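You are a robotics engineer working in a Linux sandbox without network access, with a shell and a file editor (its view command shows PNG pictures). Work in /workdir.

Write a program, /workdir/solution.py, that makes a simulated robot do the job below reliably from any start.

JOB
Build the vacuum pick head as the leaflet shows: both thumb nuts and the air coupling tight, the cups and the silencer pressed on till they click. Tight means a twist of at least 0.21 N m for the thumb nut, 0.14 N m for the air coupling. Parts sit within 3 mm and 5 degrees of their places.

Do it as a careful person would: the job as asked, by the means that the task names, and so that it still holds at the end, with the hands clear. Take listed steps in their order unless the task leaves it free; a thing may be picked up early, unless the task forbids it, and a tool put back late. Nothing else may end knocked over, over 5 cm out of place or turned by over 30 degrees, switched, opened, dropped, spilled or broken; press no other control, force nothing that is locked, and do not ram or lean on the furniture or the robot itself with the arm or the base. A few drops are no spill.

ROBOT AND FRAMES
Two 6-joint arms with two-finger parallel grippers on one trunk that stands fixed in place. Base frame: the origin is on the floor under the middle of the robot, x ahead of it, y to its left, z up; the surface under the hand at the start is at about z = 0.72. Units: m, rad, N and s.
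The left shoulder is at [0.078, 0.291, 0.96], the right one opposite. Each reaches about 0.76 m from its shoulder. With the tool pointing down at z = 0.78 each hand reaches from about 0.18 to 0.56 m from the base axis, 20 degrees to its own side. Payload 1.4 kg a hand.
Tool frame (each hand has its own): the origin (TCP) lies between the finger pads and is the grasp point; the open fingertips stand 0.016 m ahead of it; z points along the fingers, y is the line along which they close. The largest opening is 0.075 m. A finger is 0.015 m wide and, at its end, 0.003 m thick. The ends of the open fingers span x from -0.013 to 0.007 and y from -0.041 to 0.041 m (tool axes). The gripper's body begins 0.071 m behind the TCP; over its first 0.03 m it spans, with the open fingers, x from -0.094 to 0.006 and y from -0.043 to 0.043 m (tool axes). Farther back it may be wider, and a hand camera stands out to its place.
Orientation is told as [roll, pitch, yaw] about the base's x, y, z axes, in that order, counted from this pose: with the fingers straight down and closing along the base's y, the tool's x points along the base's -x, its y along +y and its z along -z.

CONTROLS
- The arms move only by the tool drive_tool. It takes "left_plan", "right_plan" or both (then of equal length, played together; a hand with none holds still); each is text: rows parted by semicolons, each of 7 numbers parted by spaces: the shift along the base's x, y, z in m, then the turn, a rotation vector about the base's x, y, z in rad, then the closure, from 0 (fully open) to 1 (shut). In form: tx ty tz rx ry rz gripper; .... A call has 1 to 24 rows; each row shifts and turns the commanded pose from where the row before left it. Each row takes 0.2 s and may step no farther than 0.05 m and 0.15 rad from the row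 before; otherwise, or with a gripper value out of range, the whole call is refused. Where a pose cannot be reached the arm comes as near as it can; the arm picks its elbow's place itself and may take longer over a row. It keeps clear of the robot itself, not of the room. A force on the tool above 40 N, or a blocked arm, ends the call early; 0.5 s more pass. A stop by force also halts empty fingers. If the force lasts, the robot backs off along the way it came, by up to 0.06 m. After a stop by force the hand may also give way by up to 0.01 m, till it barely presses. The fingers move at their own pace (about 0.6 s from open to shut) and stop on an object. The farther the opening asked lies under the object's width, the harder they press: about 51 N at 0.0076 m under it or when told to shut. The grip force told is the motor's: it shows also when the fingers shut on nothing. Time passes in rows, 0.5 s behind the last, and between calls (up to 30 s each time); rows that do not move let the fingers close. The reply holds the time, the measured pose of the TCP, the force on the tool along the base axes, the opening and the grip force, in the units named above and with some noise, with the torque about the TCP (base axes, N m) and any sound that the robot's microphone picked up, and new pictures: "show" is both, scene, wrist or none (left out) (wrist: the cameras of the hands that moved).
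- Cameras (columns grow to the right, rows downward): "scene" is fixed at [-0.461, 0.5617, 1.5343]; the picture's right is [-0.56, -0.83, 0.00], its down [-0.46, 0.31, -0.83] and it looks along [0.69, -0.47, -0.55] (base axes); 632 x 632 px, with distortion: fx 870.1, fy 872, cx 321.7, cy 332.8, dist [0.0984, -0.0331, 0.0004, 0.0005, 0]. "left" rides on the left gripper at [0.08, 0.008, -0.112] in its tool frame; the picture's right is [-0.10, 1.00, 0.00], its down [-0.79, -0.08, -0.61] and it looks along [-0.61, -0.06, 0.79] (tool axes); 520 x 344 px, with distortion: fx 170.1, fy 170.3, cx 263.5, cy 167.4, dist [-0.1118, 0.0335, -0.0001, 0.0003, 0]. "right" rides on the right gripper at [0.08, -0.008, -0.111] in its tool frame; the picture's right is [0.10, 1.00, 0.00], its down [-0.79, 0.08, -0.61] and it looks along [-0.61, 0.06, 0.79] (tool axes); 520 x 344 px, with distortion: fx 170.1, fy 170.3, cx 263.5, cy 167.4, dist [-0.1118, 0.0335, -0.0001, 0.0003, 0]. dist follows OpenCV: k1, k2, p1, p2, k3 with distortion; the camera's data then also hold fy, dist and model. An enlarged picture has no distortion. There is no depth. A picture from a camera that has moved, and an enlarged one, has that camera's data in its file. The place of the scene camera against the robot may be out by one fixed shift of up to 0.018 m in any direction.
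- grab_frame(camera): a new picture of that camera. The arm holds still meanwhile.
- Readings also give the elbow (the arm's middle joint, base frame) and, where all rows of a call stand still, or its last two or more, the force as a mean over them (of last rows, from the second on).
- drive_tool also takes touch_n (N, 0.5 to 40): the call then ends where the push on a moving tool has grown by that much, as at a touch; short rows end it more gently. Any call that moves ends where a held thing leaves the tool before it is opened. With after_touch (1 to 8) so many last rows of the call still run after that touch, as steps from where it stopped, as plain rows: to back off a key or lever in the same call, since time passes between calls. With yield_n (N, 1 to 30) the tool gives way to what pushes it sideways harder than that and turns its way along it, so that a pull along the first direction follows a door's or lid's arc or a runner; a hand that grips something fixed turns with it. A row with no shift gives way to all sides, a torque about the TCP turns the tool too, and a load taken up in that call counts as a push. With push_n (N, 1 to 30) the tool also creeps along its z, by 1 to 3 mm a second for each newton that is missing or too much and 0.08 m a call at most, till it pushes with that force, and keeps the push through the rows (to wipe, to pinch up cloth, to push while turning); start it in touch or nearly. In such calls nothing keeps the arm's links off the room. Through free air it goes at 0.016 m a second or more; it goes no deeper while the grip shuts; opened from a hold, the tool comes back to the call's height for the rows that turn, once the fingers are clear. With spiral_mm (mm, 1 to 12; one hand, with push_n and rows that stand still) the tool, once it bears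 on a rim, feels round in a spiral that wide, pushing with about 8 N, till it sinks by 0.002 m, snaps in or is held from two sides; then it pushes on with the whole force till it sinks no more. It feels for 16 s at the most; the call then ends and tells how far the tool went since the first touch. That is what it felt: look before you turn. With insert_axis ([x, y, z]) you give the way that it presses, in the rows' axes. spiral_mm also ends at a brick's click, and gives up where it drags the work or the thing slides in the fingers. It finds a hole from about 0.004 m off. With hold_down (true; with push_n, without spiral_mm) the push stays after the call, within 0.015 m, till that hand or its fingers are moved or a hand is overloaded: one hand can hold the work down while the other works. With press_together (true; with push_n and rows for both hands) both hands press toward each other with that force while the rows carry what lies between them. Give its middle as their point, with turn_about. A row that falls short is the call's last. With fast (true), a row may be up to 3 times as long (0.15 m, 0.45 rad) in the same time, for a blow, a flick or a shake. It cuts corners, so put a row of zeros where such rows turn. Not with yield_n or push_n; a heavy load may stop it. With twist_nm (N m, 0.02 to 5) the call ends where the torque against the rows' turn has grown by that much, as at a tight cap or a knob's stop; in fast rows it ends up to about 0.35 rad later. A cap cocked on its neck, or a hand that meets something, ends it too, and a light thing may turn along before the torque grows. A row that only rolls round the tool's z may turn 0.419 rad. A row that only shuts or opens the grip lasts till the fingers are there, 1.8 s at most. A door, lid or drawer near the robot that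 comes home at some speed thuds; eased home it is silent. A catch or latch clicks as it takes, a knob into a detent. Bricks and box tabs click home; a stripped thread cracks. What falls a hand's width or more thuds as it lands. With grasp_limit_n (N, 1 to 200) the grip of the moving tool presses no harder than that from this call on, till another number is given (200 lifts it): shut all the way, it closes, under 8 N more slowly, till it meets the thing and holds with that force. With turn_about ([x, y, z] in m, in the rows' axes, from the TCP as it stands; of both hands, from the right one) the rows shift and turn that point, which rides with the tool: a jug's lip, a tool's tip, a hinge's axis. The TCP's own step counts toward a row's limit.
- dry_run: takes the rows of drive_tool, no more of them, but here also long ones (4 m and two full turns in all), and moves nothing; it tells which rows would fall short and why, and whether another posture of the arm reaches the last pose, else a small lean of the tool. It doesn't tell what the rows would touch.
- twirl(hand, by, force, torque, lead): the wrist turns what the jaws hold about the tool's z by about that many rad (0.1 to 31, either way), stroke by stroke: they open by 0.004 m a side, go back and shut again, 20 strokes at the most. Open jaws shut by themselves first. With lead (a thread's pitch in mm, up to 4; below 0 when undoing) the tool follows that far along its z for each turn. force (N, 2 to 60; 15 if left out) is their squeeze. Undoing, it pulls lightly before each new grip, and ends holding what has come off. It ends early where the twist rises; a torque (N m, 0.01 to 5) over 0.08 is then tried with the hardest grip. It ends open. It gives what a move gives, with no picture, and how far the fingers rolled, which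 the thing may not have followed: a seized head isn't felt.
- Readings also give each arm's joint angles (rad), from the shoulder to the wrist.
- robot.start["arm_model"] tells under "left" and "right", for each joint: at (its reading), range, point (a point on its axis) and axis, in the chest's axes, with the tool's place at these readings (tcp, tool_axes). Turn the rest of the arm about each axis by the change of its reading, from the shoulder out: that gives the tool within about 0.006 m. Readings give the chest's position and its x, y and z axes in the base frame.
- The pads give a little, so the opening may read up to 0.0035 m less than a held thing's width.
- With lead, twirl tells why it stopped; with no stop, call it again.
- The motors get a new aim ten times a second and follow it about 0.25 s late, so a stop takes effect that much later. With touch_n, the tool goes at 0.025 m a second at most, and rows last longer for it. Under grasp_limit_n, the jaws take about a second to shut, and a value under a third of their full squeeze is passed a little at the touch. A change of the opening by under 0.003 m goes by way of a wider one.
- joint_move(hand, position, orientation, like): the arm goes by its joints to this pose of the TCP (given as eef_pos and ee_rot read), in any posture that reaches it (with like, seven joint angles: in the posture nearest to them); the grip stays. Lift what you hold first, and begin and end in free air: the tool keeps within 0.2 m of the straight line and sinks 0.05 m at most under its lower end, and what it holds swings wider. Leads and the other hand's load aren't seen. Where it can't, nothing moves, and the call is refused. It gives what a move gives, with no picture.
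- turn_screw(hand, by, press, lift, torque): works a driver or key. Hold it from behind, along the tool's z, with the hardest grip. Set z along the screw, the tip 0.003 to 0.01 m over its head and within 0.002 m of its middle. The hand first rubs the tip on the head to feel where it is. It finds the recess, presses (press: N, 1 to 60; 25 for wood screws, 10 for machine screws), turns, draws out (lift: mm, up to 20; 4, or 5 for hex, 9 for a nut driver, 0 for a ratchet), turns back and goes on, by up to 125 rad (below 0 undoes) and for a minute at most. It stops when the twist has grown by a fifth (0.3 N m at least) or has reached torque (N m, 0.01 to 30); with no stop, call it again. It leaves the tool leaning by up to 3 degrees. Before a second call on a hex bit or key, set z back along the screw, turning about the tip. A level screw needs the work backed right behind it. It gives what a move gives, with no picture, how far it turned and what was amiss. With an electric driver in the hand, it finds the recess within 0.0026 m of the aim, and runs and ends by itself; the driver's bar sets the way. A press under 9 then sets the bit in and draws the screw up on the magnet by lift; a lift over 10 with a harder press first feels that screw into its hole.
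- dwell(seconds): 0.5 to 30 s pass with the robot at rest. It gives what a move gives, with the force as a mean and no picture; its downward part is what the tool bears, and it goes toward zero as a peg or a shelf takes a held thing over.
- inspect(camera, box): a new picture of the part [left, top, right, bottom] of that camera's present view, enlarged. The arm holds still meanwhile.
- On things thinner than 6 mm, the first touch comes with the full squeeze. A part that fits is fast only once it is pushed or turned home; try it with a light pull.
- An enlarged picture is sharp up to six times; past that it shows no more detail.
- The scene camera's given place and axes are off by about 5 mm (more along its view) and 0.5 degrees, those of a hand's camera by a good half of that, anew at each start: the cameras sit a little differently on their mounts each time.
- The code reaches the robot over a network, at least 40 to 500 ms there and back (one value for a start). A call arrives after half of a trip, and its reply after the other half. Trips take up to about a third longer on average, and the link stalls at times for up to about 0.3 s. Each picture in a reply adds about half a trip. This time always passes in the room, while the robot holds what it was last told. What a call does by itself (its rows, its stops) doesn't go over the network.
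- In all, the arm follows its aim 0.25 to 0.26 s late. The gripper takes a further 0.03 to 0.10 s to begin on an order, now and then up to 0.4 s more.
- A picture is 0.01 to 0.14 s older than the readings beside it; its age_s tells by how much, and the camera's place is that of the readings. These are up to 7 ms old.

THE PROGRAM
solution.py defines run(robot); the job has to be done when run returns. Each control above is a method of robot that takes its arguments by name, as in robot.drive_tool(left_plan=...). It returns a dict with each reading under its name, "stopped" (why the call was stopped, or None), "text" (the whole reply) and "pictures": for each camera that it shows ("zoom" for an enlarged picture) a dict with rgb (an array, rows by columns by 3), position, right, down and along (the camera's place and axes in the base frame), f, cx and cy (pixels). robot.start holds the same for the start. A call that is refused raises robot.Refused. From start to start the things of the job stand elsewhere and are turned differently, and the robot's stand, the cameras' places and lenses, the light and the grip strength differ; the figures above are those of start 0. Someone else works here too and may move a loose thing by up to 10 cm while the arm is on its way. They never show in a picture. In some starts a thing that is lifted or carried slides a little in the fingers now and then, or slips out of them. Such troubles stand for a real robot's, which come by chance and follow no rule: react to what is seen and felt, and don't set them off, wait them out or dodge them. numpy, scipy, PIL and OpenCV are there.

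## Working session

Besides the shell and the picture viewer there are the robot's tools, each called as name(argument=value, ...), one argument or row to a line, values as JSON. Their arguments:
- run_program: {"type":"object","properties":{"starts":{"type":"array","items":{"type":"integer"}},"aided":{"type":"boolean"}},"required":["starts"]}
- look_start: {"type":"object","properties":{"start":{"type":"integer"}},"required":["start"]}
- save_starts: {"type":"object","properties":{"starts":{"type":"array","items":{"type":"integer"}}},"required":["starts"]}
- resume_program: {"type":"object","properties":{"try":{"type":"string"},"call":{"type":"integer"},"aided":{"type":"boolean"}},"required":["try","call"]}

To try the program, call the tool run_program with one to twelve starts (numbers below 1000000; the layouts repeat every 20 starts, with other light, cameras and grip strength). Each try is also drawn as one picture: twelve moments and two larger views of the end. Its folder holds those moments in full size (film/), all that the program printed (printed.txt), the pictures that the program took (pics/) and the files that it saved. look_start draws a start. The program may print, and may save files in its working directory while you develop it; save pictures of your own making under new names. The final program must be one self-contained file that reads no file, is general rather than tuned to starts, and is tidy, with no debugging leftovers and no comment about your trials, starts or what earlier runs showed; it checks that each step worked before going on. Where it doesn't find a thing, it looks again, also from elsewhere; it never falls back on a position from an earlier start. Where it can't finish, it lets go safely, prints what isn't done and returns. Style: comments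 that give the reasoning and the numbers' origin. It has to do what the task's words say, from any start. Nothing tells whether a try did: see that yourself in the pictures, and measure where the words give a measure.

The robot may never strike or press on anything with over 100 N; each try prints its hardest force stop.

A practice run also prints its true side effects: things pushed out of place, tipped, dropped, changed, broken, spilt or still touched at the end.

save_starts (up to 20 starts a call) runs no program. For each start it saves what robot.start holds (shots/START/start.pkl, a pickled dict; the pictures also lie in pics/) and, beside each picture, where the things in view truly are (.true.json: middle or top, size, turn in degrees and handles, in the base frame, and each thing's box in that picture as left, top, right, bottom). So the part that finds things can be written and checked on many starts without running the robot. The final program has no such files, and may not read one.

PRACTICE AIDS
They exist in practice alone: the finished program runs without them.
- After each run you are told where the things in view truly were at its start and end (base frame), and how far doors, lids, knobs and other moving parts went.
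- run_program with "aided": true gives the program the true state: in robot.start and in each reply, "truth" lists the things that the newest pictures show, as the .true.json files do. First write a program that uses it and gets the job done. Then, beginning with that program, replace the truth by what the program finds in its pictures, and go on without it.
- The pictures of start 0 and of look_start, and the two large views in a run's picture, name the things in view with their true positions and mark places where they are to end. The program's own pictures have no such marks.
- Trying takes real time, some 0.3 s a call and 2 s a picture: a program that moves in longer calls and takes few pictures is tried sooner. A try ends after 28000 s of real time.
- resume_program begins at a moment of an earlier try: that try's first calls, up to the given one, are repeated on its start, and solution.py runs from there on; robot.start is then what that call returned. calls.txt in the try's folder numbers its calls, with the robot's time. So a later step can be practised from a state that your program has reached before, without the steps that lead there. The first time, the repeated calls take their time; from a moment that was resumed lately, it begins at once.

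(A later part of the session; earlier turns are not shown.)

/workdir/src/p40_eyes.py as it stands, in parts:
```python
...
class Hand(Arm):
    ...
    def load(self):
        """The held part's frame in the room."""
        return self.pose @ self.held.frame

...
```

run_program(
  starts=[21,23,26,27,29,30,31,32,33,34,38,39],
  aided=true,
)

```text
start 21: the program ran to its end; ended at 1454 s after 967 calls; force stops 0; side effects: none; picture: runs/031_start21/film.png
truly, at the start (base frame, m): vacuum manifold middle [0.562, -0.06, 0.749], turned -79.0 degrees; brass stem middle [0.381, 0.243, 0.759], turned -106.0 degrees; brass stem middle [0.368, 0.194, 0.759], turned -106.0 degrees; brass stem middle [0.43, 0.229, 0.759], turned -106.0 degrees; brass stem middle [0.428, 0.192, 0.759], turned -140.0 degrees; brass stem middle [0.478, 0.215, 0.759], turned -106.0 degrees; brass stem middle [0.464, 0.167, 0.759], turned -106.0 degrees; keeper plate middle [0.411, -0.079, 0.74], turned -105.0 degrees; suction cup middle [0.437, -0.312, 0.744], turned -77.0 degrees; suction cup middle [0.448, -0.361, 0.744], turned -77.0 degrees; suction cup middle [0.485, -0.301, 0.744], turned -77.0 degrees; suction cup middle [0.496, -0.35, 0.744], turned -77.0 degrees; suction cup middle [0.534, -0.29, 0.744], turned -77.0 degrees; suction cup middle [0.545, -0.338, 0.744], turned -77.0 degrees; thumb nut middle [0.583, -0.279, 0.739], turned -77.0 degrees; thumb nut middle [0.594, -0.327, 0.739], turned -77.0 degrees
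truly, at the end (base frame, m): vacuum manifold middle [0.528, -0.062, 0.749], turned -70.0 degrees; brass stem middle [0.558, -0.068, 0.761], turned -134.0 degrees; brass stem middle [0.58, -0.128, 0.761], turned -146.0 degrees; brass stem middle [0.547, -0.038, 0.761], turned -131.0 degrees; brass stem middle [0.569, -0.098, 0.761], turned -172.0 degrees; brass stem middle [0.525, 0.022, 0.761], turned -127.0 degrees; brass stem middle [0.536, -0.008, 0.761], turned -121.0 degrees; keeper plate middle [0.553, -0.053, 0.762], turned -70.0 degrees; suction cup middle [0.525, 0.022, 0.793], turned -40.0 degrees; suction cup middle [0.536, -0.008, 0.792], turned -47.0 degrees; suction cup middle [0.547, -0.038, 0.793], turned -48.0 degrees; suction cup middle [0.558, -0.068, 0.792], turned -46.0 degrees; suction cup middle [0.569, -0.098, 0.792], turned -42.0 degrees; suction cup middle [0.58, -0.128, 0.792], turned -54.0 degrees; thumb nut middle [0.509, 0.065, 0.773], turned -76.0 degrees; thumb nut middle [0.596, -0.171, 0.773], turned -99.0 degrees
Not yet: the right hand was stopped: stopped in row 11 (right hand): the held thing left the tool; the commanded pose is now the measured one.
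Not yet: the silencer does not go in.
Not yet: the silencer does not go in.
Not yet: the silencer does not go in.
Not yet: the silencer does not go in.
Not yet: the silencer does not go in.
Not yet: the silencer does not go in.
Stopped: six tries in a row have failed.
Not done: the silencer at +32 mm along the manifold.

start 23: the program ran to its end; ended at 699 s after 452 calls; force stops 0; side effects: none; picture: runs/031_start23/film.png
truly, at the start (base frame, m): vacuum manifold middle [0.453, 0.027, 0.749], turned -101.0 degrees; brass stem middle [0.301, 0.317, 0.759], turned -96.0 degrees; brass stem middle [0.296, 0.267, 0.759], turned -96.0 degrees; brass stem middle [0.351, 0.311, 0.759], turned -96.0 degrees; brass stem middle [0.345, 0.262, 0.759], turned -96.0 degrees; brass stem middle [0.4, 0.306, 0.759], turned -96.0 degrees; brass stem middle [0.401, 0.273, 0.759], turned 173.0 degrees; keeper plate middle [0.331, 0.065, 0.74], turned -93.0 degrees; suction cup middle [0.403, -0.219, 0.744], turned -85.0 degrees; suction cup middle [0.407, -0.268, 0.744], turned -85.0 degrees; suction cup middle [0.453, -0.214, 0.744], turned -85.0 degrees; suction cup middle [0.457, -0.264, 0.744], turned -85.0 degrees; suction cup middle [0.502, -0.209, 0.744], turned -85.0 degrees; suction cup middle [0.507, -0.259, 0.744], turned -85.0 degrees; thumb nut middle [0.552, -0.205, 0.739], turned -85.0 degrees; thumb nut middle [0.557, -0.254, 0.739], turned -85.0 degrees
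truly, at the end (base frame, m): vacuum manifold middle [0.451, 0.03, 0.749], turned -100.0 degrees; brass stem middle [0.479, 0.042, 0.761], turned -82.0 degrees; brass stem middle [0.468, -0.021, 0.761], turned -25.0 degrees; brass stem middle [0.474, 0.01, 0.761], turned -136.0 degrees; brass stem middle [0.463, -0.053, 0.761], turned -130.0 degrees; brass stem middle [0.485, 0.073, 0.761], turned -133.0 degrees; brass stem middle [0.491, 0.105, 0.761], turned 152.0 degrees; keeper plate middle [0.478, 0.026, 0.762], turned -100.0 degrees; suction cup middle [0.403, -0.219, 0.744], turned -85.0 degrees; suction cup middle [0.407, -0.268, 0.744], turned -85.0 degrees; suction cup middle [0.452, -0.214, 0.744], turned -85.0 degrees; suction cup middle [0.457, -0.264, 0.744], turned -85.0 degrees; suction cup middle [0.502, -0.209, 0.744], turned -85.0 degrees; suction cup middle [0.507, -0.259, 0.744], turned -85.0 degrees; thumb nut middle [0.552, -0.205, 0.739], turned -85.0 degrees; thumb nut middle [0.5, 0.149, 0.773], turned -82.0 degrees
Not yet: the left hand was stopped: stopped in row 11 (left hand): the held thing left the tool; the commanded pose is now the measured one.
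Not yet: the left hand was stopped: stopped in row 10 (left hand): the held thing left the tool; the commanded pose is now the measured one.
Not yet: the left hand was stopped: stopped in row 11 (left hand): the held thing left the tool; the commanded pose is now the measured one.
Not yet: the left hand was stopped: stopped in row 8 (left hand): the held thing left the tool; the commanded pose is now the measured one.
Not yet: the left hand was stopped: stopped in row 10 (left hand): the held thing left the tool; the commanded pose is now the measured one.
Not yet: the left hand was stopped: stopped in row 10 (left hand): the held thing left the tool; the commanded pose is now the measured one.
Stopped: six tries in a row have failed.
Not done: the nut at -126 mm along the manifold; the nut at +126 mm along the manifold; the cup at -80 mm along the manifold; the cup at -48 mm along the manifold; the cup at -16 mm along the manifold; the cup at +16 mm along the manifold; the cup at +48 mm along the manifold; the cup at +80 mm along the manifold; the coupling at -32 mm along the manifold; the silencer at +32 mm along the manifold.

start 26: the program ran to its end; ended at 691 s after 507 calls; force stops 0; side effects: none; picture: runs/031_start26/film.png
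truly, at the start (base frame, m): vacuum manifold middle [0.516, -0.057, 0.749], turned 85.0 degrees; brass stem middle [0.366, 0.24, 0.759], turned -108.0 degrees; brass stem middle [0.351, 0.192, 0.759], turned -108.0 degrees; brass stem middle [0.414, 0.224, 0.759], turned -108.0 degrees; brass stem middle [0.449, 0.189, 0.74], turned -75.0 degrees; brass stem middle [0.461, 0.209, 0.759], turned -108.0 degrees; brass stem middle [0.446, 0.161, 0.759], turned -108.0 degrees; keeper plate middle [0.416, -0.042, 0.74], turned -89.0 degrees; suction cup middle [0.43, -0.273, 0.744], turned -92.0 degrees; suction cup middle [0.429, -0.323, 0.744], turned -92.0 degrees; suction cup middle [0.48, -0.274, 0.744], turned -92.0 degrees; suction cup middle [0.479, -0.324, 0.744], turned -92.0 degrees; suction cup middle [0.53, -0.276, 0.744], turned -92.0 degrees; suction cup middle [0.529, -0.326, 0.744], turned -92.0 degrees; thumb nut middle [0.58, -0.277, 0.739], turned -92.0 degrees; thumb nut middle [0.579, -0.327, 0.739], turned -92.0 degrees
truly, at the end (base frame, m): vacuum manifold middle [0.516, -0.057, 0.749], turned 85.0 degrees; brass stem middle [0.484, -0.134, 0.761], turned -144.0 degrees; brass stem middle [0.486, -0.102, 0.761], turned -121.0 degrees; brass stem middle [0.489, -0.07, 0.761], turned -139.0 degrees; brass stem middle [0.449, 0.189, 0.74], turned -75.0 degrees; brass stem middle [0.492, -0.038, 0.761], turned -134.0 degrees; brass stem middle [0.494, -0.006, 0.761], turned -124.0 degrees; keeper plate middle [0.416, -0.042, 0.74], turned -89.0 degrees; suction cup middle [0.43, -0.273, 0.744], turned -92.0 degrees; suction cup middle [0.429, -0.323, 0.744], turned -92.0 degrees; suction cup middle [0.48, -0.274, 0.744], turned -92.0 degrees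; suction cup middle [0.479, -0.324, 0.744], turned -92.0 degrees; suction cup middle [0.53, -0.276, 0.744], turned -92.0 degrees; suction cup middle [0.529, -0.326, 0.744], turned -92.0 degrees; thumb nut middle [0.58, -0.277, 0.739], turned -92.0 degrees; thumb nut middle [0.579, -0.327, 0.739], turned -92.0 degrees
Not yet: no stem is found within reach.
Not yet: no stem is found within reach.
Not yet: no stem is found within reach.
Not yet: no stem is found within reach.
Not yet: no stem is found within reach.
Not yet: no stem is found within reach.
Stopped: six tries in a row have failed.
Not done: the stem at +80 mm along the manifold; the keeper at +0 mm along the manifold; the nut at -126 mm along the manifold; the nut at +126 mm along the manifold; the cup at -80 mm along the manifold; the cup at -48 mm along the manifold; the cup at -16 mm along the manifold; the cup at +16 mm along the manifold; the cup at +48 mm along the manifold; the cup at +80 mm along the manifold; the coupling at -32 mm along the manifold; the silencer at +32 mm along the manifold.

start 27: the program ran to its end; ended at 1153 s after 814 calls; force stops 0; side effects: none; picture: runs/031_start27/film.png
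truly, at the start (base frame, m): vacuum manifold middle [0.529, 0.012, 0.749], turned 83.0 degrees; brass stem middle [0.381, 0.261, 0.759], turned -88.0 degrees; brass stem middle [0.383, 0.211, 0.759], turned -88.0 degrees; brass stem middle [0.431, 0.263, 0.759], turned -88.0 degrees; brass stem middle [0.433, 0.213, 0.759], turned -88.0 degrees; brass stem middle [0.481, 0.265, 0.759], turned -88.0 degrees; brass stem middle [0.483, 0.215, 0.759], turned -88.0 degrees; keeper plate middle [0.419, 0.02, 0.74], turned -93.0 degrees; suction cup middle [0.486, -0.227, 0.744], turned -104.0 degrees; suction cup middle [0.474, -0.276, 0.744], turned -104.0 degrees; suction cup middle [0.534, -0.239, 0.744], turned -104.0 degrees; suction cup middle [0.522, -0.288, 0.744], turned -104.0 degrees; suction cup middle [0.583, -0.252, 0.744], turned -104.0 degrees; suction cup middle [0.57, -0.3, 0.744], turned -104.0 degrees; thumb nut middle [0.631, -0.264, 0.739], turned -104.0 degrees; thumb nut middle [0.619, -0.312, 0.739], turned -104.0 degrees
truly, at the end (base frame, m): vacuum manifold middle [0.528, 0.012, 0.749], turned 83.0 degrees; brass stem middle [0.493, -0.064, 0.761], turned -120.0 degrees; brass stem middle [0.497, -0.033, 0.761], turned -111.0 degrees; brass stem middle [0.5, -0.001, 0.761], turned -115.0 degrees; brass stem middle [0.504, 0.031, 0.761], turned -106.0 degrees; brass stem middle [0.508, 0.062, 0.761], turned -11.0 degrees; brass stem middle [0.512, 0.094, 0.761], turned -101.0 degrees; keeper plate middle [0.502, 0.015, 0.762], turned 83.0 degrees; suction cup middle [0.508, 0.063, 0.792], turned -64.0 degrees; suction cup middle [0.512, 0.094, 0.792], turned -66.0 degrees; suction cup middle [0.501, -0.001, 0.793], turned 82.0 degrees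; suction cup middle [0.504, 0.031, 0.792], turned -48.0 degrees; suction cup middle [0.493, -0.064, 0.792], turned -50.0 degrees; suction cup middle [0.497, -0.033, 0.792], turned -42.0 degrees; thumb nut middle [0.488, -0.11, 0.773], turned -118.0 degrees; thumb nut middle [0.517, 0.14, 0.773], turned -96.0 degrees
Not yet: the silencer does not go in.
The pick head is built.

start 29: the program ran to its end; ended at 1163 s after 735 calls; force stops 0; side effects: none; picture: runs/031_start29/film.png
truly, at the start (base frame, m): vacuum manifold middle [0.526, -0.011, 0.749], turned -71.0 degrees; brass stem middle [0.533, 0.27, 0.759], turned -88.0 degrees; brass stem middle [0.535, 0.221, 0.759], turned -88.0 degrees; brass stem middle [0.583, 0.273, 0.759], turned -88.0 degrees; brass stem middle [0.585, 0.223, 0.759], turned -88.0 degrees; brass stem middle [0.633, 0.275, 0.759], turned -88.0 degrees; brass stem middle [0.635, 0.225, 0.759], turned -88.0 degrees; keeper plate middle [0.376, 0.063, 0.74], turned -78.0 degrees; suction cup middle [0.373, -0.295, 0.744], turned -83.0 degrees; suction cup middle [0.379, -0.345, 0.744], turned -83.0 degrees; suction cup middle [0.423, -0.289, 0.744], turned -83.0 degrees; suction cup middle [0.429, -0.339, 0.744], turned -83.0 degrees; suction cup middle [0.473, -0.283, 0.744], turned -83.0 degrees; suction cup middle [0.479, -0.333, 0.744], turned -83.0 degrees; thumb nut middle [0.522, -0.277, 0.739], turned -83.0 degrees; thumb nut middle [0.528, -0.327, 0.739], turned -83.0 degrees
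truly, at the end (base frame, m): vacuum manifold middle [0.508, -0.011, 0.749], turned -72.0 degrees; brass stem middle [0.557, -0.079, 0.761], turned -124.0 degrees; brass stem middle [0.547, -0.049, 0.761], turned -116.0 degrees; brass stem middle [0.538, -0.018, 0.761], turned -120.0 degrees; brass stem middle [0.528, 0.013, 0.761], turned -101.0 degrees; brass stem middle [0.519, 0.043, 0.761], turned -117.0 degrees; keeper plate middle [0.533, -0.002, 0.762], turned -73.0 degrees; suction cup middle [0.509, 0.074, 0.792], turned -42.0 degrees; suction cup middle [0.519, 0.043, 0.792], turned -46.0 degrees; suction cup middle [0.528, 0.013, 0.792], turned -10.0 degrees; suction cup middle [0.538, -0.018, 0.792], turned 5.0 degrees; suction cup middle [0.547, -0.049, 0.792], turned -67.0 degrees; suction cup middle [0.557, -0.079, 0.792], turned -51.0 degrees; thumb nut middle [0.495, 0.117, 0.773], turned -75.0 degrees; thumb nut middle [0.571, -0.123, 0.773], turned -94.0 degrees; air coupling middle [0.474, 0.012, 0.766], turned -121.0 degrees
The pick head is built.

start 30: the program ran to its end; ended at 1354 s after 956 calls; force stops 0; side effects: none; picture: runs/031_start30/film.png
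truly, at the start (base frame, m): vacuum manifold middle [0.54, 0.064, 0.749], turned -97.0 degrees; brass stem middle [0.374, 0.297, 0.759], turned -101.0 degrees; brass stem middle [0.393, 0.267, 0.759], turned -67.0 degrees; brass stem middle [0.409, 0.311, 0.759], turned -79.0 degrees; brass stem middle [0.439, 0.286, 0.759], turned -67.0 degrees; brass stem middle [0.465, 0.352, 0.759], turned -67.0 degrees; brass stem middle [0.485, 0.306, 0.759], turned -67.0 degrees; keeper plate middle [0.363, -0.024, 0.74], turned -85.0 degrees; suction cup middle [0.49, -0.184, 0.744], turned -103.0 degrees; suction cup middle [0.479, -0.233, 0.744], turned -103.0 degrees; suction cup middle [0.539, -0.195, 0.744], turned -103.0 degrees; suction cup middle [0.528, -0.244, 0.744], turned -103.0 degrees; suction cup middle [0.588, -0.207, 0.744], turned -103.0 degrees; suction cup middle [0.576, -0.255, 0.744], turned -103.0 degrees; thumb nut middle [0.636, -0.218, 0.739], turned -103.0 degrees; thumb nut middle [0.625, -0.267, 0.739], turned -103.0 degrees
truly, at the end (base frame, m): vacuum manifold middle [0.513, 0.065, 0.749], turned -98.0 degrees; brass stem middle [0.528, -0.018, 0.761], turned -115.0 degrees; brass stem middle [0.532, 0.013, 0.761], turned -93.0 degrees; brass stem middle [0.536, 0.046, 0.761], turned -108.0 degrees; brass stem middle [0.541, 0.077, 0.761], turned -91.0 degrees; brass stem middle [0.545, 0.109, 0.761], turned -96.0 degrees; brass stem middle [0.549, 0.141, 0.761], turned -87.0 degrees; keeper plate middle [0.538, 0.062, 0.762], turned -98.0 degrees; suction cup middle [0.549, 0.141, 0.792], turned -82.0 degrees; suction cup middle [0.545, 0.109, 0.792], turned -71.0 degrees; suction cup middle [0.536, 0.046, 0.792], turned -68.0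 degrees; suction cup middle [0.541, 0.077, 0.792], turned -71.0 degrees; suction cup middle [0.528, -0.018, 0.792], turned -62.0 degrees; suction cup middle [0.532, 0.013, 0.792], turned -54.0 degrees; thumb nut middle [0.522, -0.064, 0.773], turned -118.0 degrees; thumb nut middle [0.556, 0.186, 0.773], turned -67.0 degrees
Not yet: no nut is found within reach.
Not yet: a nut is not where it was.
Not yet: the nut does not go in.
Not yet: the silencer does not go in.
The pick head is built.

start 31: the program ran to its end; ended at 1302 s after 927 calls; force stops 0; side effects: none; picture: runs/031_start31/film.png
truly, at the start (base frame, m): vacuum manifold middle [0.583, 0.031, 0.749], turned 111.0 degrees; brass stem middle [0.454, 0.363, 0.759], turned -120.0 degrees; brass stem middle [0.428, 0.32, 0.759], turned -120.0 degrees; brass stem middle [0.497, 0.338, 0.759], turned -120.0 degrees; brass stem middle [0.472, 0.295, 0.759], turned -120.0 degrees; brass stem middle [0.54, 0.313, 0.759], turned -120.0 degrees; brass stem middle [0.495, 0.265, 0.759], turned -106.0 degrees; keeper plate middle [0.425, 0.023, 0.74], turned -89.0 degrees; suction cup middle [0.519, -0.27, 0.744], turned -73.0 degrees; suction cup middle [0.533, -0.318, 0.744], turned -73.0 degrees; suction cup middle [0.567, -0.256, 0.744], turned -73.0 degrees; suction cup middle [0.581, -0.304, 0.744], turned -73.0 degrees; suction cup middle [0.615, -0.241, 0.744], turned -73.0 degrees; suction cup middle [0.629, -0.289, 0.744], turned -73.0 degrees; thumb nut middle [0.663, -0.227, 0.739], turned -73.0 degrees; thumb nut middle [0.677, -0.275, 0.739], turned -73.0 degrees
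truly, at the end (base frame, m): vacuum manifold middle [0.552, 0.019, 0.749], turned 95.0 degrees; brass stem middle [0.53, -0.031, 0.761], turned -165.0 degrees; brass stem middle [0.533, -0.063, 0.761], turned -161.0 degrees; brass stem middle [0.522, 0.065, 0.761], turned -153.0 degrees; brass stem middle [0.527, 0.0, 0.761], turned -153.0 degrees; brass stem middle [0.52, 0.097, 0.761], turned -145.0 degrees; brass stem middle [0.525, 0.032, 0.761], turned -132.0 degrees; keeper plate middle [0.526, 0.017, 0.762], turned -85.0 degrees; suction cup middle [0.52, 0.097, 0.792], turned -36.0 degrees; suction cup middle [0.522, 0.065, 0.792], turned -12.0 degrees; suction cup middle [0.525, 0.032, 0.792], turned -22.0 degrees; suction cup middle [0.527, 0.0, 0.792], turned -59.0 degrees; suction cup middle [0.53, -0.031, 0.792], turned -68.0 degrees; suction cup middle [0.533, -0.063, 0.792], turned -7.0 degrees; thumb nut middle [0.516, 0.142, 0.773], turned -71.0 degrees; thumb nut middle [0.537, -0.109, 0.773], turned -89.0 degrees
Not yet: the right hand cannot reach [ 0.53 -0.11  0.81].
Not yet: the silencer does not go in.
Not yet: the silencer does not go in.
The pick head is built.

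start 32: the program ran to its end; ended at 1378 s after 884 calls; force stops 0; side effects: none; picture: runs/031_start32/film.png
truly, at the start (base frame, m): vacuum manifold middle [0.58, 0.037, 0.749], turned -101.0 degrees; brass stem middle [0.399, 0.354, 0.759], turned -100.0 degrees; brass stem middle [0.378, 0.319, 0.759], turned -40.0 degrees; brass stem middle [0.448, 0.345, 0.759], turned -100.0 degrees; brass stem middle [0.439, 0.295, 0.759], turned -100.0 degrees; brass stem middle [0.497, 0.336, 0.759], turned -100.0 degrees; brass stem middle [0.488, 0.286, 0.759], turned -100.0 degrees; keeper plate middle [0.42, -0.003, 0.74], turned -82.0 degrees; suction cup middle [0.401, -0.214, 0.744], turned -68.0 degrees; suction cup middle [0.373, -0.243, 0.744], turned -120.0 degrees; suction cup middle [0.441, -0.224, 0.744], turned -120.0 degrees; suction cup middle [0.416, -0.268, 0.744], turned -120.0 degrees; suction cup middle [0.484, -0.249, 0.744], turned -120.0 degrees; suction cup middle [0.459, -0.293, 0.744], turned -120.0 degrees; thumb nut middle [0.528, -0.274, 0.739], turned -120.0 degrees; thumb nut middle [0.503, -0.318, 0.739], turned -120.0 degrees
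truly, at the end (base frame, m): vacuum manifold middle [0.545, 0.038, 0.749], turned -101.0 degrees; brass stem middle [0.561, -0.014, 0.761], turned -141.0 degrees; brass stem middle [0.555, -0.045, 0.761], turned -78.0 degrees; brass stem middle [0.573, 0.049, 0.761], turned -132.0 degrees; brass stem middle [0.567, 0.018, 0.761], turned -129.0 degrees; brass stem middle [0.585, 0.112, 0.761], turned -124.0 degrees; brass stem middle [0.579, 0.081, 0.761], turned -122.0 degrees; keeper plate middle [0.57, 0.034, 0.762], turned -100.0 degrees; suction cup middle [0.585, 0.112, 0.792], turned -33.0 degrees; suction cup middle [0.579, 0.081, 0.792], turned -63.0 degrees; suction cup middle [0.567, 0.018, 0.792], turned -99.0 degrees; suction cup middle [0.573, 0.049, 0.792], turned -92.0 degrees; suction cup middle [0.555, -0.045, 0.792], turned -80.0 degrees; suction cup middle [0.561, -0.014, 0.792], turned -81.0 degrees; thumb nut middle [0.547, -0.09, 0.773], turned -135.0 degrees; thumb nut middle [0.594, 0.157, 0.773], turned -76.0 degrees
Not yet: the silencer does not go in.
Not yet: the silencer does not go in.
Not yet: the silencer does not go in.
The pick head is built.

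start 33: the program ran to its end; ended at 1116 s after 748 calls; force stops 0; side effects: cup is still touched; picture: runs/031_start33/film.png
truly, at the start (base frame, m): vacuum manifold middle [0.478, 0.029, 0.749], turned 86.0 degrees; brass stem middle [0.352, 0.302, 0.759], turned -59.0 degrees; brass stem middle [0.378, 0.259, 0.759], turned -59.0 degrees; brass stem middle [0.395, 0.328, 0.759], turned -59.0 degrees; brass stem middle [0.42, 0.285, 0.759], turned -59.0 degrees; brass stem middle [0.437, 0.354, 0.759], turned -59.0 degrees; brass stem middle [0.47, 0.325, 0.759], turned -36.0 degrees; keeper plate middle [0.288, 0.002, 0.74], turned -86.0 degrees; suction cup middle [0.381, -0.188, 0.744], turned -106.0 degrees; suction cup middle [0.367, -0.236, 0.744], turned -106.0 degrees; suction cup middle [0.441, -0.226, 0.741], turned -131.0 degrees; suction cup middle [0.415, -0.25, 0.744], turned -106.0 degrees; suction cup middle [0.477, -0.215, 0.744], turned -106.0 degrees; suction cup middle [0.463, -0.263, 0.744], turned -106.0 degrees; thumb nut middle [0.525, -0.229, 0.739], turned -106.0 degrees; thumb nut middle [0.512, -0.277, 0.739], turned -106.0 degrees
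truly, at the end (base frame, m): vacuum manifold middle [0.476, 0.031, 0.749], turned 86.0 degrees; brass stem middle [0.444, -0.047, 0.761], turned -102.0 degrees; brass stem middle [0.446, -0.015, 0.761], turned -92.0 degrees; brass stem middle [0.449, 0.017, 0.761], turned -100.0 degrees; brass stem middle [0.451, 0.049, 0.761], turned -89.0 degrees; brass stem middle [0.453, 0.081, 0.761], turned -97.0 degrees; brass stem middle [0.455, 0.113, 0.761], turned -75.0 degrees; keeper plate middle [0.449, 0.033, 0.762], turned -94.0 degrees; suction cup middle [0.453, 0.081, 0.792], turned -71.0 degrees; suction cup middle [0.455, 0.113, 0.792], turned -71.0 degrees; suction cup middle [0.386, -0.005, 0.951], turned -4.0 degrees; suction cup middle [0.451, 0.049, 0.793], turned -109.0 degrees; suction cup middle [0.446, -0.016, 0.792], turned -32.0 degrees; suction cup middle [0.449, 0.017, 0.792], turned -161.0 degrees; thumb nut middle [0.441, -0.093, 0.773], turned -163.0 degrees; thumb nut middle [0.459, 0.159, 0.773], turned -97.0 degrees
Not yet: the left hand was stopped: stopped in row 11 (left hand): the held thing left the tool; the commanded pose is now the measured one.
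Not yet: the left hand was stopped: stopped in row 10 (left hand): the held thing left the tool; the commanded pose is now the measured one.
Not yet: the left hand was stopped: stopped in row 10 (left hand): the held thing left the tool; the commanded pose is now the measured one.
Not yet: the right hand was stopped: stopped in row 10 (right hand): the held thing left the tool; the commanded pose is now the measured one.
Not yet: there is no place to set the cup down.
Not yet: there is no place to set the cup down.
Not yet: there is no place to set the cup down.
Not yet: there is no place to set the cup down.
Not yet: there is no place to set the cup down.
Not yet: there is no place to set the cup down.
Stopped: six tries in a row have failed.
Stopped: there is no place to set the cup down.
Not done: the cup at -80 mm along the manifold; the coupling at -32 mm along the manifold; the silencer at +32 mm along the manifold.

start 34: the program ran to its end; ended at 694 s after 525 calls; force stops 0; side effects: none; picture: runs/031_start34/film.png
truly, at the start (base frame, m): vacuum manifold middle [0.503, -0.056, 0.749], turned 98.0 degrees; brass stem middle [0.476, 0.29, 0.759], turned -118.0 degrees; brass stem middle [0.521, 0.191, 0.759], turned -18.0 degrees; brass stem middle [0.53, 0.252, 0.759], turned 11.0 degrees; brass stem middle [0.497, 0.222, 0.759], turned -118.0 degrees; brass stem middle [0.557, 0.217, 0.759], turned 93.0 degrees; brass stem middle [0.549, 0.176, 0.759], turned 62.0 degrees; keeper plate middle [0.372, 0.016, 0.74], turned -94.0 degrees; suction cup middle [0.447, -0.256, 0.744], turned -102.0 degrees; suction cup middle [0.437, -0.305, 0.744], turned -102.0 degrees; suction cup middle [0.496, -0.267, 0.744], turned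 -102.0 degrees; suction cup middle [0.486, -0.316, 0.744], turned -102.0 degrees; suction cup middle [0.545, -0.277, 0.744], turned -102.0 degrees; suction cup middle [0.534, -0.326, 0.744], turned -102.0 degrees; thumb nut middle [0.594, -0.287, 0.739], turned -102.0 degrees; thumb nut middle [0.583, -0.336, 0.739], turned -102.0 degrees
truly, at the end (base frame, m): vacuum manifold middle [0.503, -0.053, 0.749], turned 97.0 degrees; brass stem middle [0.487, -0.136, 0.761], turned -165.0 degrees; brass stem middle [0.476, -0.041, 0.761], turned -38.0 degrees; brass stem middle [0.479, -0.072, 0.761], turned -28.0 degrees; brass stem middle [0.483, -0.104, 0.761], turned -153.0 degrees; brass stem middle [0.471, -0.009, 0.761], turned 74.0 degrees; brass stem middle [0.467, 0.023, 0.761], turned 50.0 degrees; keeper plate middle [0.478, -0.056, 0.762], turned -83.0 degrees; suction cup middle [0.447, -0.256, 0.744], turned -102.0 degrees; suction cup middle [0.437, -0.305, 0.744], turned -102.0 degrees; suction cup middle [0.496, -0.267, 0.744], turned -102.0 degrees; suction cup middle [0.485, -0.316, 0.744], turned -102.0 degrees; suction cup middle [0.545, -0.277, 0.744], turned -102.0 degrees; suction cup middle [0.534, -0.326, 0.744], turned -102.0 degrees; thumb nut middle [0.594, -0.287, 0.739], turned -102.0 degrees; thumb nut middle [0.461, 0.069, 0.773], turned -90.0 degrees
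Not yet: the stem does not go in.
Not yet: the stem does not go in.
Not yet: the left hand was stopped: stopped in row 9 (left hand): the held thing left the tool; the commanded pose is now the measured one.
Not yet: the left hand was stopped: stopped in row 11 (left hand): the held thing left the tool; the commanded pose is now the measured one.
Not yet: the left hand was stopped: stopped in row 10 (left hand): the held thing left the tool; the commanded pose is now the measured one.
Not yet: the nut at +126 mm along the manifold is not between the fingers.
Not yet: the left hand was stopped: stopped in row 1 (left hand): the held thing left the tool; the commanded pose is now the measured one.
Not yet: the left hand was stopped: stopped in row 10 (left hand): the held thing left the tool; the commanded pose is now the measured one.
Stopped: six tries in a row have failed.
Not done: the nut at -126 mm along the manifold; the nut at +126 mm along the manifold; the cup at -80 mm along the manifold; the cup at -48 mm along the manifold; the cup at -16 mm along the manifold; the cup at +16 mm along the manifold; the cup at +48 mm along the manifold; the cup at +80 mm along the manifold; the coupling at -32 mm along the manifold; the silencer at +32 mm along the manifold.

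start 38: the program ran to its end; ended at 1069 s after 729 calls; force stops 0; side effects: none; picture: runs/031_start38/film.png
truly, at the start (base frame, m): vacuum manifold middle [0.471, 0.092, 0.749], turned -107.0 degrees; brass stem middle [0.311, 0.349, 0.759], turned -86.0 degrees; brass stem middle [0.314, 0.299, 0.759], turned -86.0 degrees; brass stem middle [0.361, 0.353, 0.759], turned -86.0 degrees; brass stem middle [0.364, 0.303, 0.759], turned -86.0 degrees; brass stem middle [0.411, 0.356, 0.759], turned -86.0 degrees; brass stem middle [0.414, 0.306, 0.759], turned -86.0 degrees; keeper plate middle [0.31, 0.1, 0.74], turned -85.0 degrees; suction cup middle [0.313, -0.188, 0.744], turned -88.0 degrees; suction cup middle [0.314, -0.238, 0.744], turned -88.0 degrees; suction cup middle [0.371, -0.179, 0.744], turned 91.0 degrees; suction cup middle [0.364, -0.236, 0.744], turned -88.0 degrees; suction cup middle [0.413, -0.185, 0.744], turned -88.0 degrees; suction cup middle [0.414, -0.235, 0.744], turned -88.0 degrees; thumb nut middle [0.462, -0.183, 0.739], turned -88.0 degrees; thumb nut middle [0.464, -0.233, 0.739], turned -88.0 degrees
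truly, at the end (base frame, m): vacuum manifold middle [0.472, 0.092, 0.749], turned -107.0 degrees; brass stem middle [0.483, 0.039, 0.761], turned -140.0 degrees; brass stem middle [0.473, 0.009, 0.761], turned -122.0 degrees; brass stem middle [0.501, 0.1, 0.761], turned -82.0 degrees; brass stem middle [0.492, 0.069, 0.761], turned -116.0 degrees; brass stem middle [0.519, 0.161, 0.761], turned -84.0 degrees; brass stem middle [0.51, 0.131, 0.761], turned -78.0 degrees; keeper plate middle [0.496, 0.086, 0.762], turned -107.0 degrees; suction cup middle [0.519, 0.161, 0.792], turned -41.0 degrees; suction cup middle [0.492, 0.069, 0.792], turned -91.0 degrees; suction cup middle [0.501, 0.1, 0.792], turned 112.0 degrees; suction cup middle [0.51, 0.131, 0.792], turned -55.0 degrees; suction cup middle [0.473, 0.009, 0.792], turned -169.0 degrees; suction cup middle [0.483, 0.039, 0.792], turned -59.0 degrees; thumb nut middle [0.533, 0.206, 0.773], turned -85.0 degrees; thumb nut middle [0.461, -0.036, 0.773], turned -139.0 degrees
Not yet: the nut does not go in.
The pick head is built.

start 39: the program ran to its end; ended at 1630 s after 1137 calls; force stops 0; side effects: none; picture: runs/031_start39/film.png
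truly, at the start (base frame, m): vacuum manifold middle [0.522, 0.06, 0.749], turned -91.0 degrees; brass stem middle [0.445, 0.307, 0.759], turned -87.0 degrees; brass stem middle [0.447, 0.257, 0.759], turned -87.0 degrees; brass stem middle [0.494, 0.31, 0.759], turned -87.0 degrees; brass stem middle [0.463, 0.151, 0.729], turned -105.0 degrees; brass stem middle [0.544, 0.313, 0.759], turned -87.0 degrees; brass stem middle [0.547, 0.263, 0.759], turned -87.0 degrees; keeper plate middle [0.36, 0.109, 0.74], turned -98.0 degrees; suction cup middle [0.329, -0.213, 0.744], turned -114.0 degrees; suction cup middle [0.308, -0.259, 0.744], turned -114.0 degrees; suction cup middle [0.374, -0.233, 0.744], turned -114.0 degrees; suction cup middle [0.354, -0.279, 0.744], turned -114.0 degrees; suction cup middle [0.42, -0.253, 0.744], turned -114.0 degrees; suction cup middle [0.394, -0.285, 0.744], turned -153.0 degrees; thumb nut middle [0.466, -0.274, 0.739], turned -114.0 degrees; thumb nut middle [0.445, -0.319, 0.739], turned -114.0 degrees
truly, at the end (base frame, m): vacuum manifold middle [0.52, 0.061, 0.749], turned -92.0 degrees; brass stem middle [0.544, -0.019, 0.761], turned -123.0 degrees; brass stem middle [0.545, 0.013, 0.761], turned -112.0 degrees; brass stem middle [0.546, 0.045, 0.761], turned -117.0 degrees; brass stem middle [0.548, 0.14, 0.761], turned -7.0 degrees; brass stem middle [0.546, 0.076, 0.761], turned -114.0 degrees; brass stem middle [0.547, 0.108, 0.761], turned -105.0 degrees; keeper plate middle [0.547, 0.06, 0.762], turned -92.0 degrees; suction cup middle [0.548, 0.14, 0.792], turned -69.0 degrees; suction cup middle [0.545, 0.013, 0.792], turned -110.0 degrees; suction cup middle [0.547, 0.108, 0.792], turned -86.0 degrees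; suction cup middle [0.546, 0.076, 0.792], turned -69.0 degrees; suction cup middle [0.546, 0.045, 0.792], turned -65.0 degrees; suction cup middle [0.544, -0.019, 0.792], turned -65.0 degrees; thumb nut middle [0.542, -0.066, 0.773], turned -127.0 degrees; thumb nut middle [0.55, 0.186, 0.773], turned -56.0 degrees
Not yet: a nut is not where it was.
Not yet: a silencer is not where it was.
Not yet: a silencer is not where it was.
Not yet: a silencer is not where it was.
Not yet: no silencer is found within reach.
Not yet: the silencer does not go in.
Not yet: the silencer does not go in.
Stopped: six tries in a row have failed.
Not done: the silencer at +32 mm along the manifold.
```

```bash
cd /workdir; grep -E "\] (stroke |strokes|REPLY|seat .*nut|tighten|TROUBLE)" runs/031_start23/trace.txt | cut -c1-150 | head -32; python3 - <<'E'
import pickle,numpy as np
L=pickle.load(open('runs/031_start23/log.pkl','rb'))
n=0
for i,l in enumerate(L):
    if l['reply']['stopped']:
        for k in (i-1,i):
            r=L[k]['reply']; print(k,{a:b for a,b in L[k]['args'].items() if 'plan' not in a},r['left_gripper_width'],r['left_gripper_force'],r['left_force'],r['left_moment'],len(L[k]['args'].get('left_plan','').split(';')))
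        n+=1
        if n>1: break
E
```

```text
[308 416s] strokes left 0.00 [ 70. -70.]
[313 428s] seat 83/0.80 nut [ 0.3 -0.2  7.8  0.   0.7  0. ] 
[320 440s] stroke 7.27 -0.03 [-0.8  3.3 -3.2  0.2  0.5  0.7] [ 0.4 -1.5  1.7] [[0.502, 0.145, 0.78, 177.0, 0]]
[322 447s] stroke 6.79 0.05 [-0.4  2.7 -1.2  0.3  0.5  0.6] [ 1.  -1.2  2.7] [[0.502, 0.145, 0.78, 39.0, 0]]
[324 454s] stroke 6.30 0.01 [-0.3  3.2  1.2  0.3  0.6  0.9] [ 1.3 -1.4  2.6] [[0.502, 0.145, 0.779, -101.0, 0]]
[326 461s] stroke 5.81 0.04 [0.6 2.6 0.9 0.2 0.8 0.8] [ 1.2 -1.2  2.4] [[0.503, 0.145, 0.779, 119.0, 0]]
[328 468s] stroke 5.33 -0.01 [1.1 1.9 0.8 0.2 0.6 0.7] [ 1.2 -0.8  2.8] [[0.503, 0.145, 0.778, -20.0, 0]]
[330 475s] stroke 4.84 0.07 [0.7 2.6 1.4 0.1 0.5 0.8] [ 1.2 -0.5  2.6] [[0.503, 0.145, 0.778, -160.0, 0]]
[332 482s] stroke 4.36 -0.03 [1.4 2.8 2.2 0.2 0.7 1.1] [ 1.4 -0.6  2.2] [[0.503, 0.145, 0.778, 62.0, 0]]
[334 489s] stroke 3.87 0.02 [0.9 2.9 0.3 0.1 0.4 0.7] [ 1.5 -0.7  2.8] [[0.504, 0.145, 0.777, -75.0, 0]]
[336 496s] stroke 3.38 0.00 [ 1.1  2.4  0.6 -0.2  0.4  0.5] [ 1.  -0.6  2.9] [[0.504, 0.145, 0.777, 145.0, 0]]
[338 502s] stroke 2.90 0.08 [ 1.5  2.9  1.  -0.   0.4  1.2] [ 0.8 -0.3  2.7] [[0.504, 0.145, 0.776, 7.0, 0]]
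[340 509s] stroke 2.41 0.00 [ 1.7  3.1  0.7 -0.   0.5  0.8] [ 0.9 -0.5  2.6] [[0.504, 0.145, 0.776, -132.0, 0]]
[342 516s] stroke 1.92 0.06 [ 1.4  2.9  1.  -0.   0.3  1. ] [ 1.  -0.6  2.7] [[0.504, 0.145, 0.775, 89.0, 0]]
[344 523s] stroke 1.44 0.01 [ 1.5  1.9  0.6 -0.1  0.5  0.8] [ 0.8 -0.6  2.9] [[0.504, 0.145, 0.775, -49.0, 0]]
[346 530s] stroke 0.95 0.06 [ 1.   2.2 -0.5 -0.   0.7  1. ] [ 0.8 -0.7  3.5] [[0.504, 0.145, 0.774, 172.0, 0]]
[348 537s] stroke 0.47 0.06 [ 1.4  2.8  2.2 -0.2  0.5  0.8] [ 0.9 -0.6  2.8] [[0.504, 0.145, 0.774, 34.0, 0]]
[350 544s] stroke -0.02 0.01 [1.4 3.4 1.4 0.1 0.3 1.1] [ 0.8 -0.8  2.6] [[0.504, 0.145, 0.773, -76.0, 0]]
[352 551s] REPLY left stopped in row 11 (left hand): the held thing left the tool; the commanded pose is now the measured one stopped in row 11 (left 
[352 551s] TROUBLE the left hand was stopped: stopped in row 11 (left hand): the held thing left the tool; the commanded pose is now the measured one
[362 565s] seat 89/0.86 nut [ 0.146 -0.035  0.086  0.395  0.473  0.   ] 
[362 565s] strokes left 0.00 [ 70. -70.]
[365 569s] seat 93/0.89 nut [ 0.289 -0.024  0.087 -0.246  0.376 -0.   ] 
[372 580s] REPLY left stopped in row 10 (left hand): the held thing left the tool; the commanded pose is now the measured one stopped in row 10 (left 
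[372 580s] TROUBLE the left hand was stopped: stopped in row 10 (left hand): the held thing left the tool; the commanded pose is now the measured one
[382 593s] seat 83/0.80 nut [ 0.21  -0.055  0.215  0.558  0.359 -0.   ] 
[382 593s] strokes left 0.00 [ 70. -70.]
[385 597s] seat 96/0.92 nut [ 0.184  0.034  0.193 -0.261  0.181  0.   ] 
[391 608s] REPLY left stopped in row 11 (left hand): the held thing left the tool; the commanded pose is now the measured one stopped in row 11 (left 
[391 608s] TROUBLE the left hand was stopped: stopped in row 11 (left hand): the held thing left the tool; the commanded pose is now the measured one
[401 620s] seat 85/0.82 nut [ 0.199 -0.061  0.305  0.667  0.337  0.   ] 
[401 620s] strokes left 0.00 [ 70. -70.]
350 {'fast': True, 'grasp_limit_n': 14} 0.0377 0.1 [5.3, -1.6, 0.5] [0.04, 0.08, -0.08] 11
351 {'fast': True, 'grasp_limit_n': 14} 0.0163 0.1 [3.8, -1.9, -0.2] [-0.03, -0.03, -0.06] 11
370 {'fast': True, 'grasp_limit_n': 14} 0.0386 0.0 [-8.8, 1.3, 0.1] [0.06, -0.08, -0.06] 7
371 {'fast': True, 'grasp_limit_n': 14} 0.0149 0.0 [-11.7, 5.0, 0.5] [-0.13, -0.07, -0.01] 11
```

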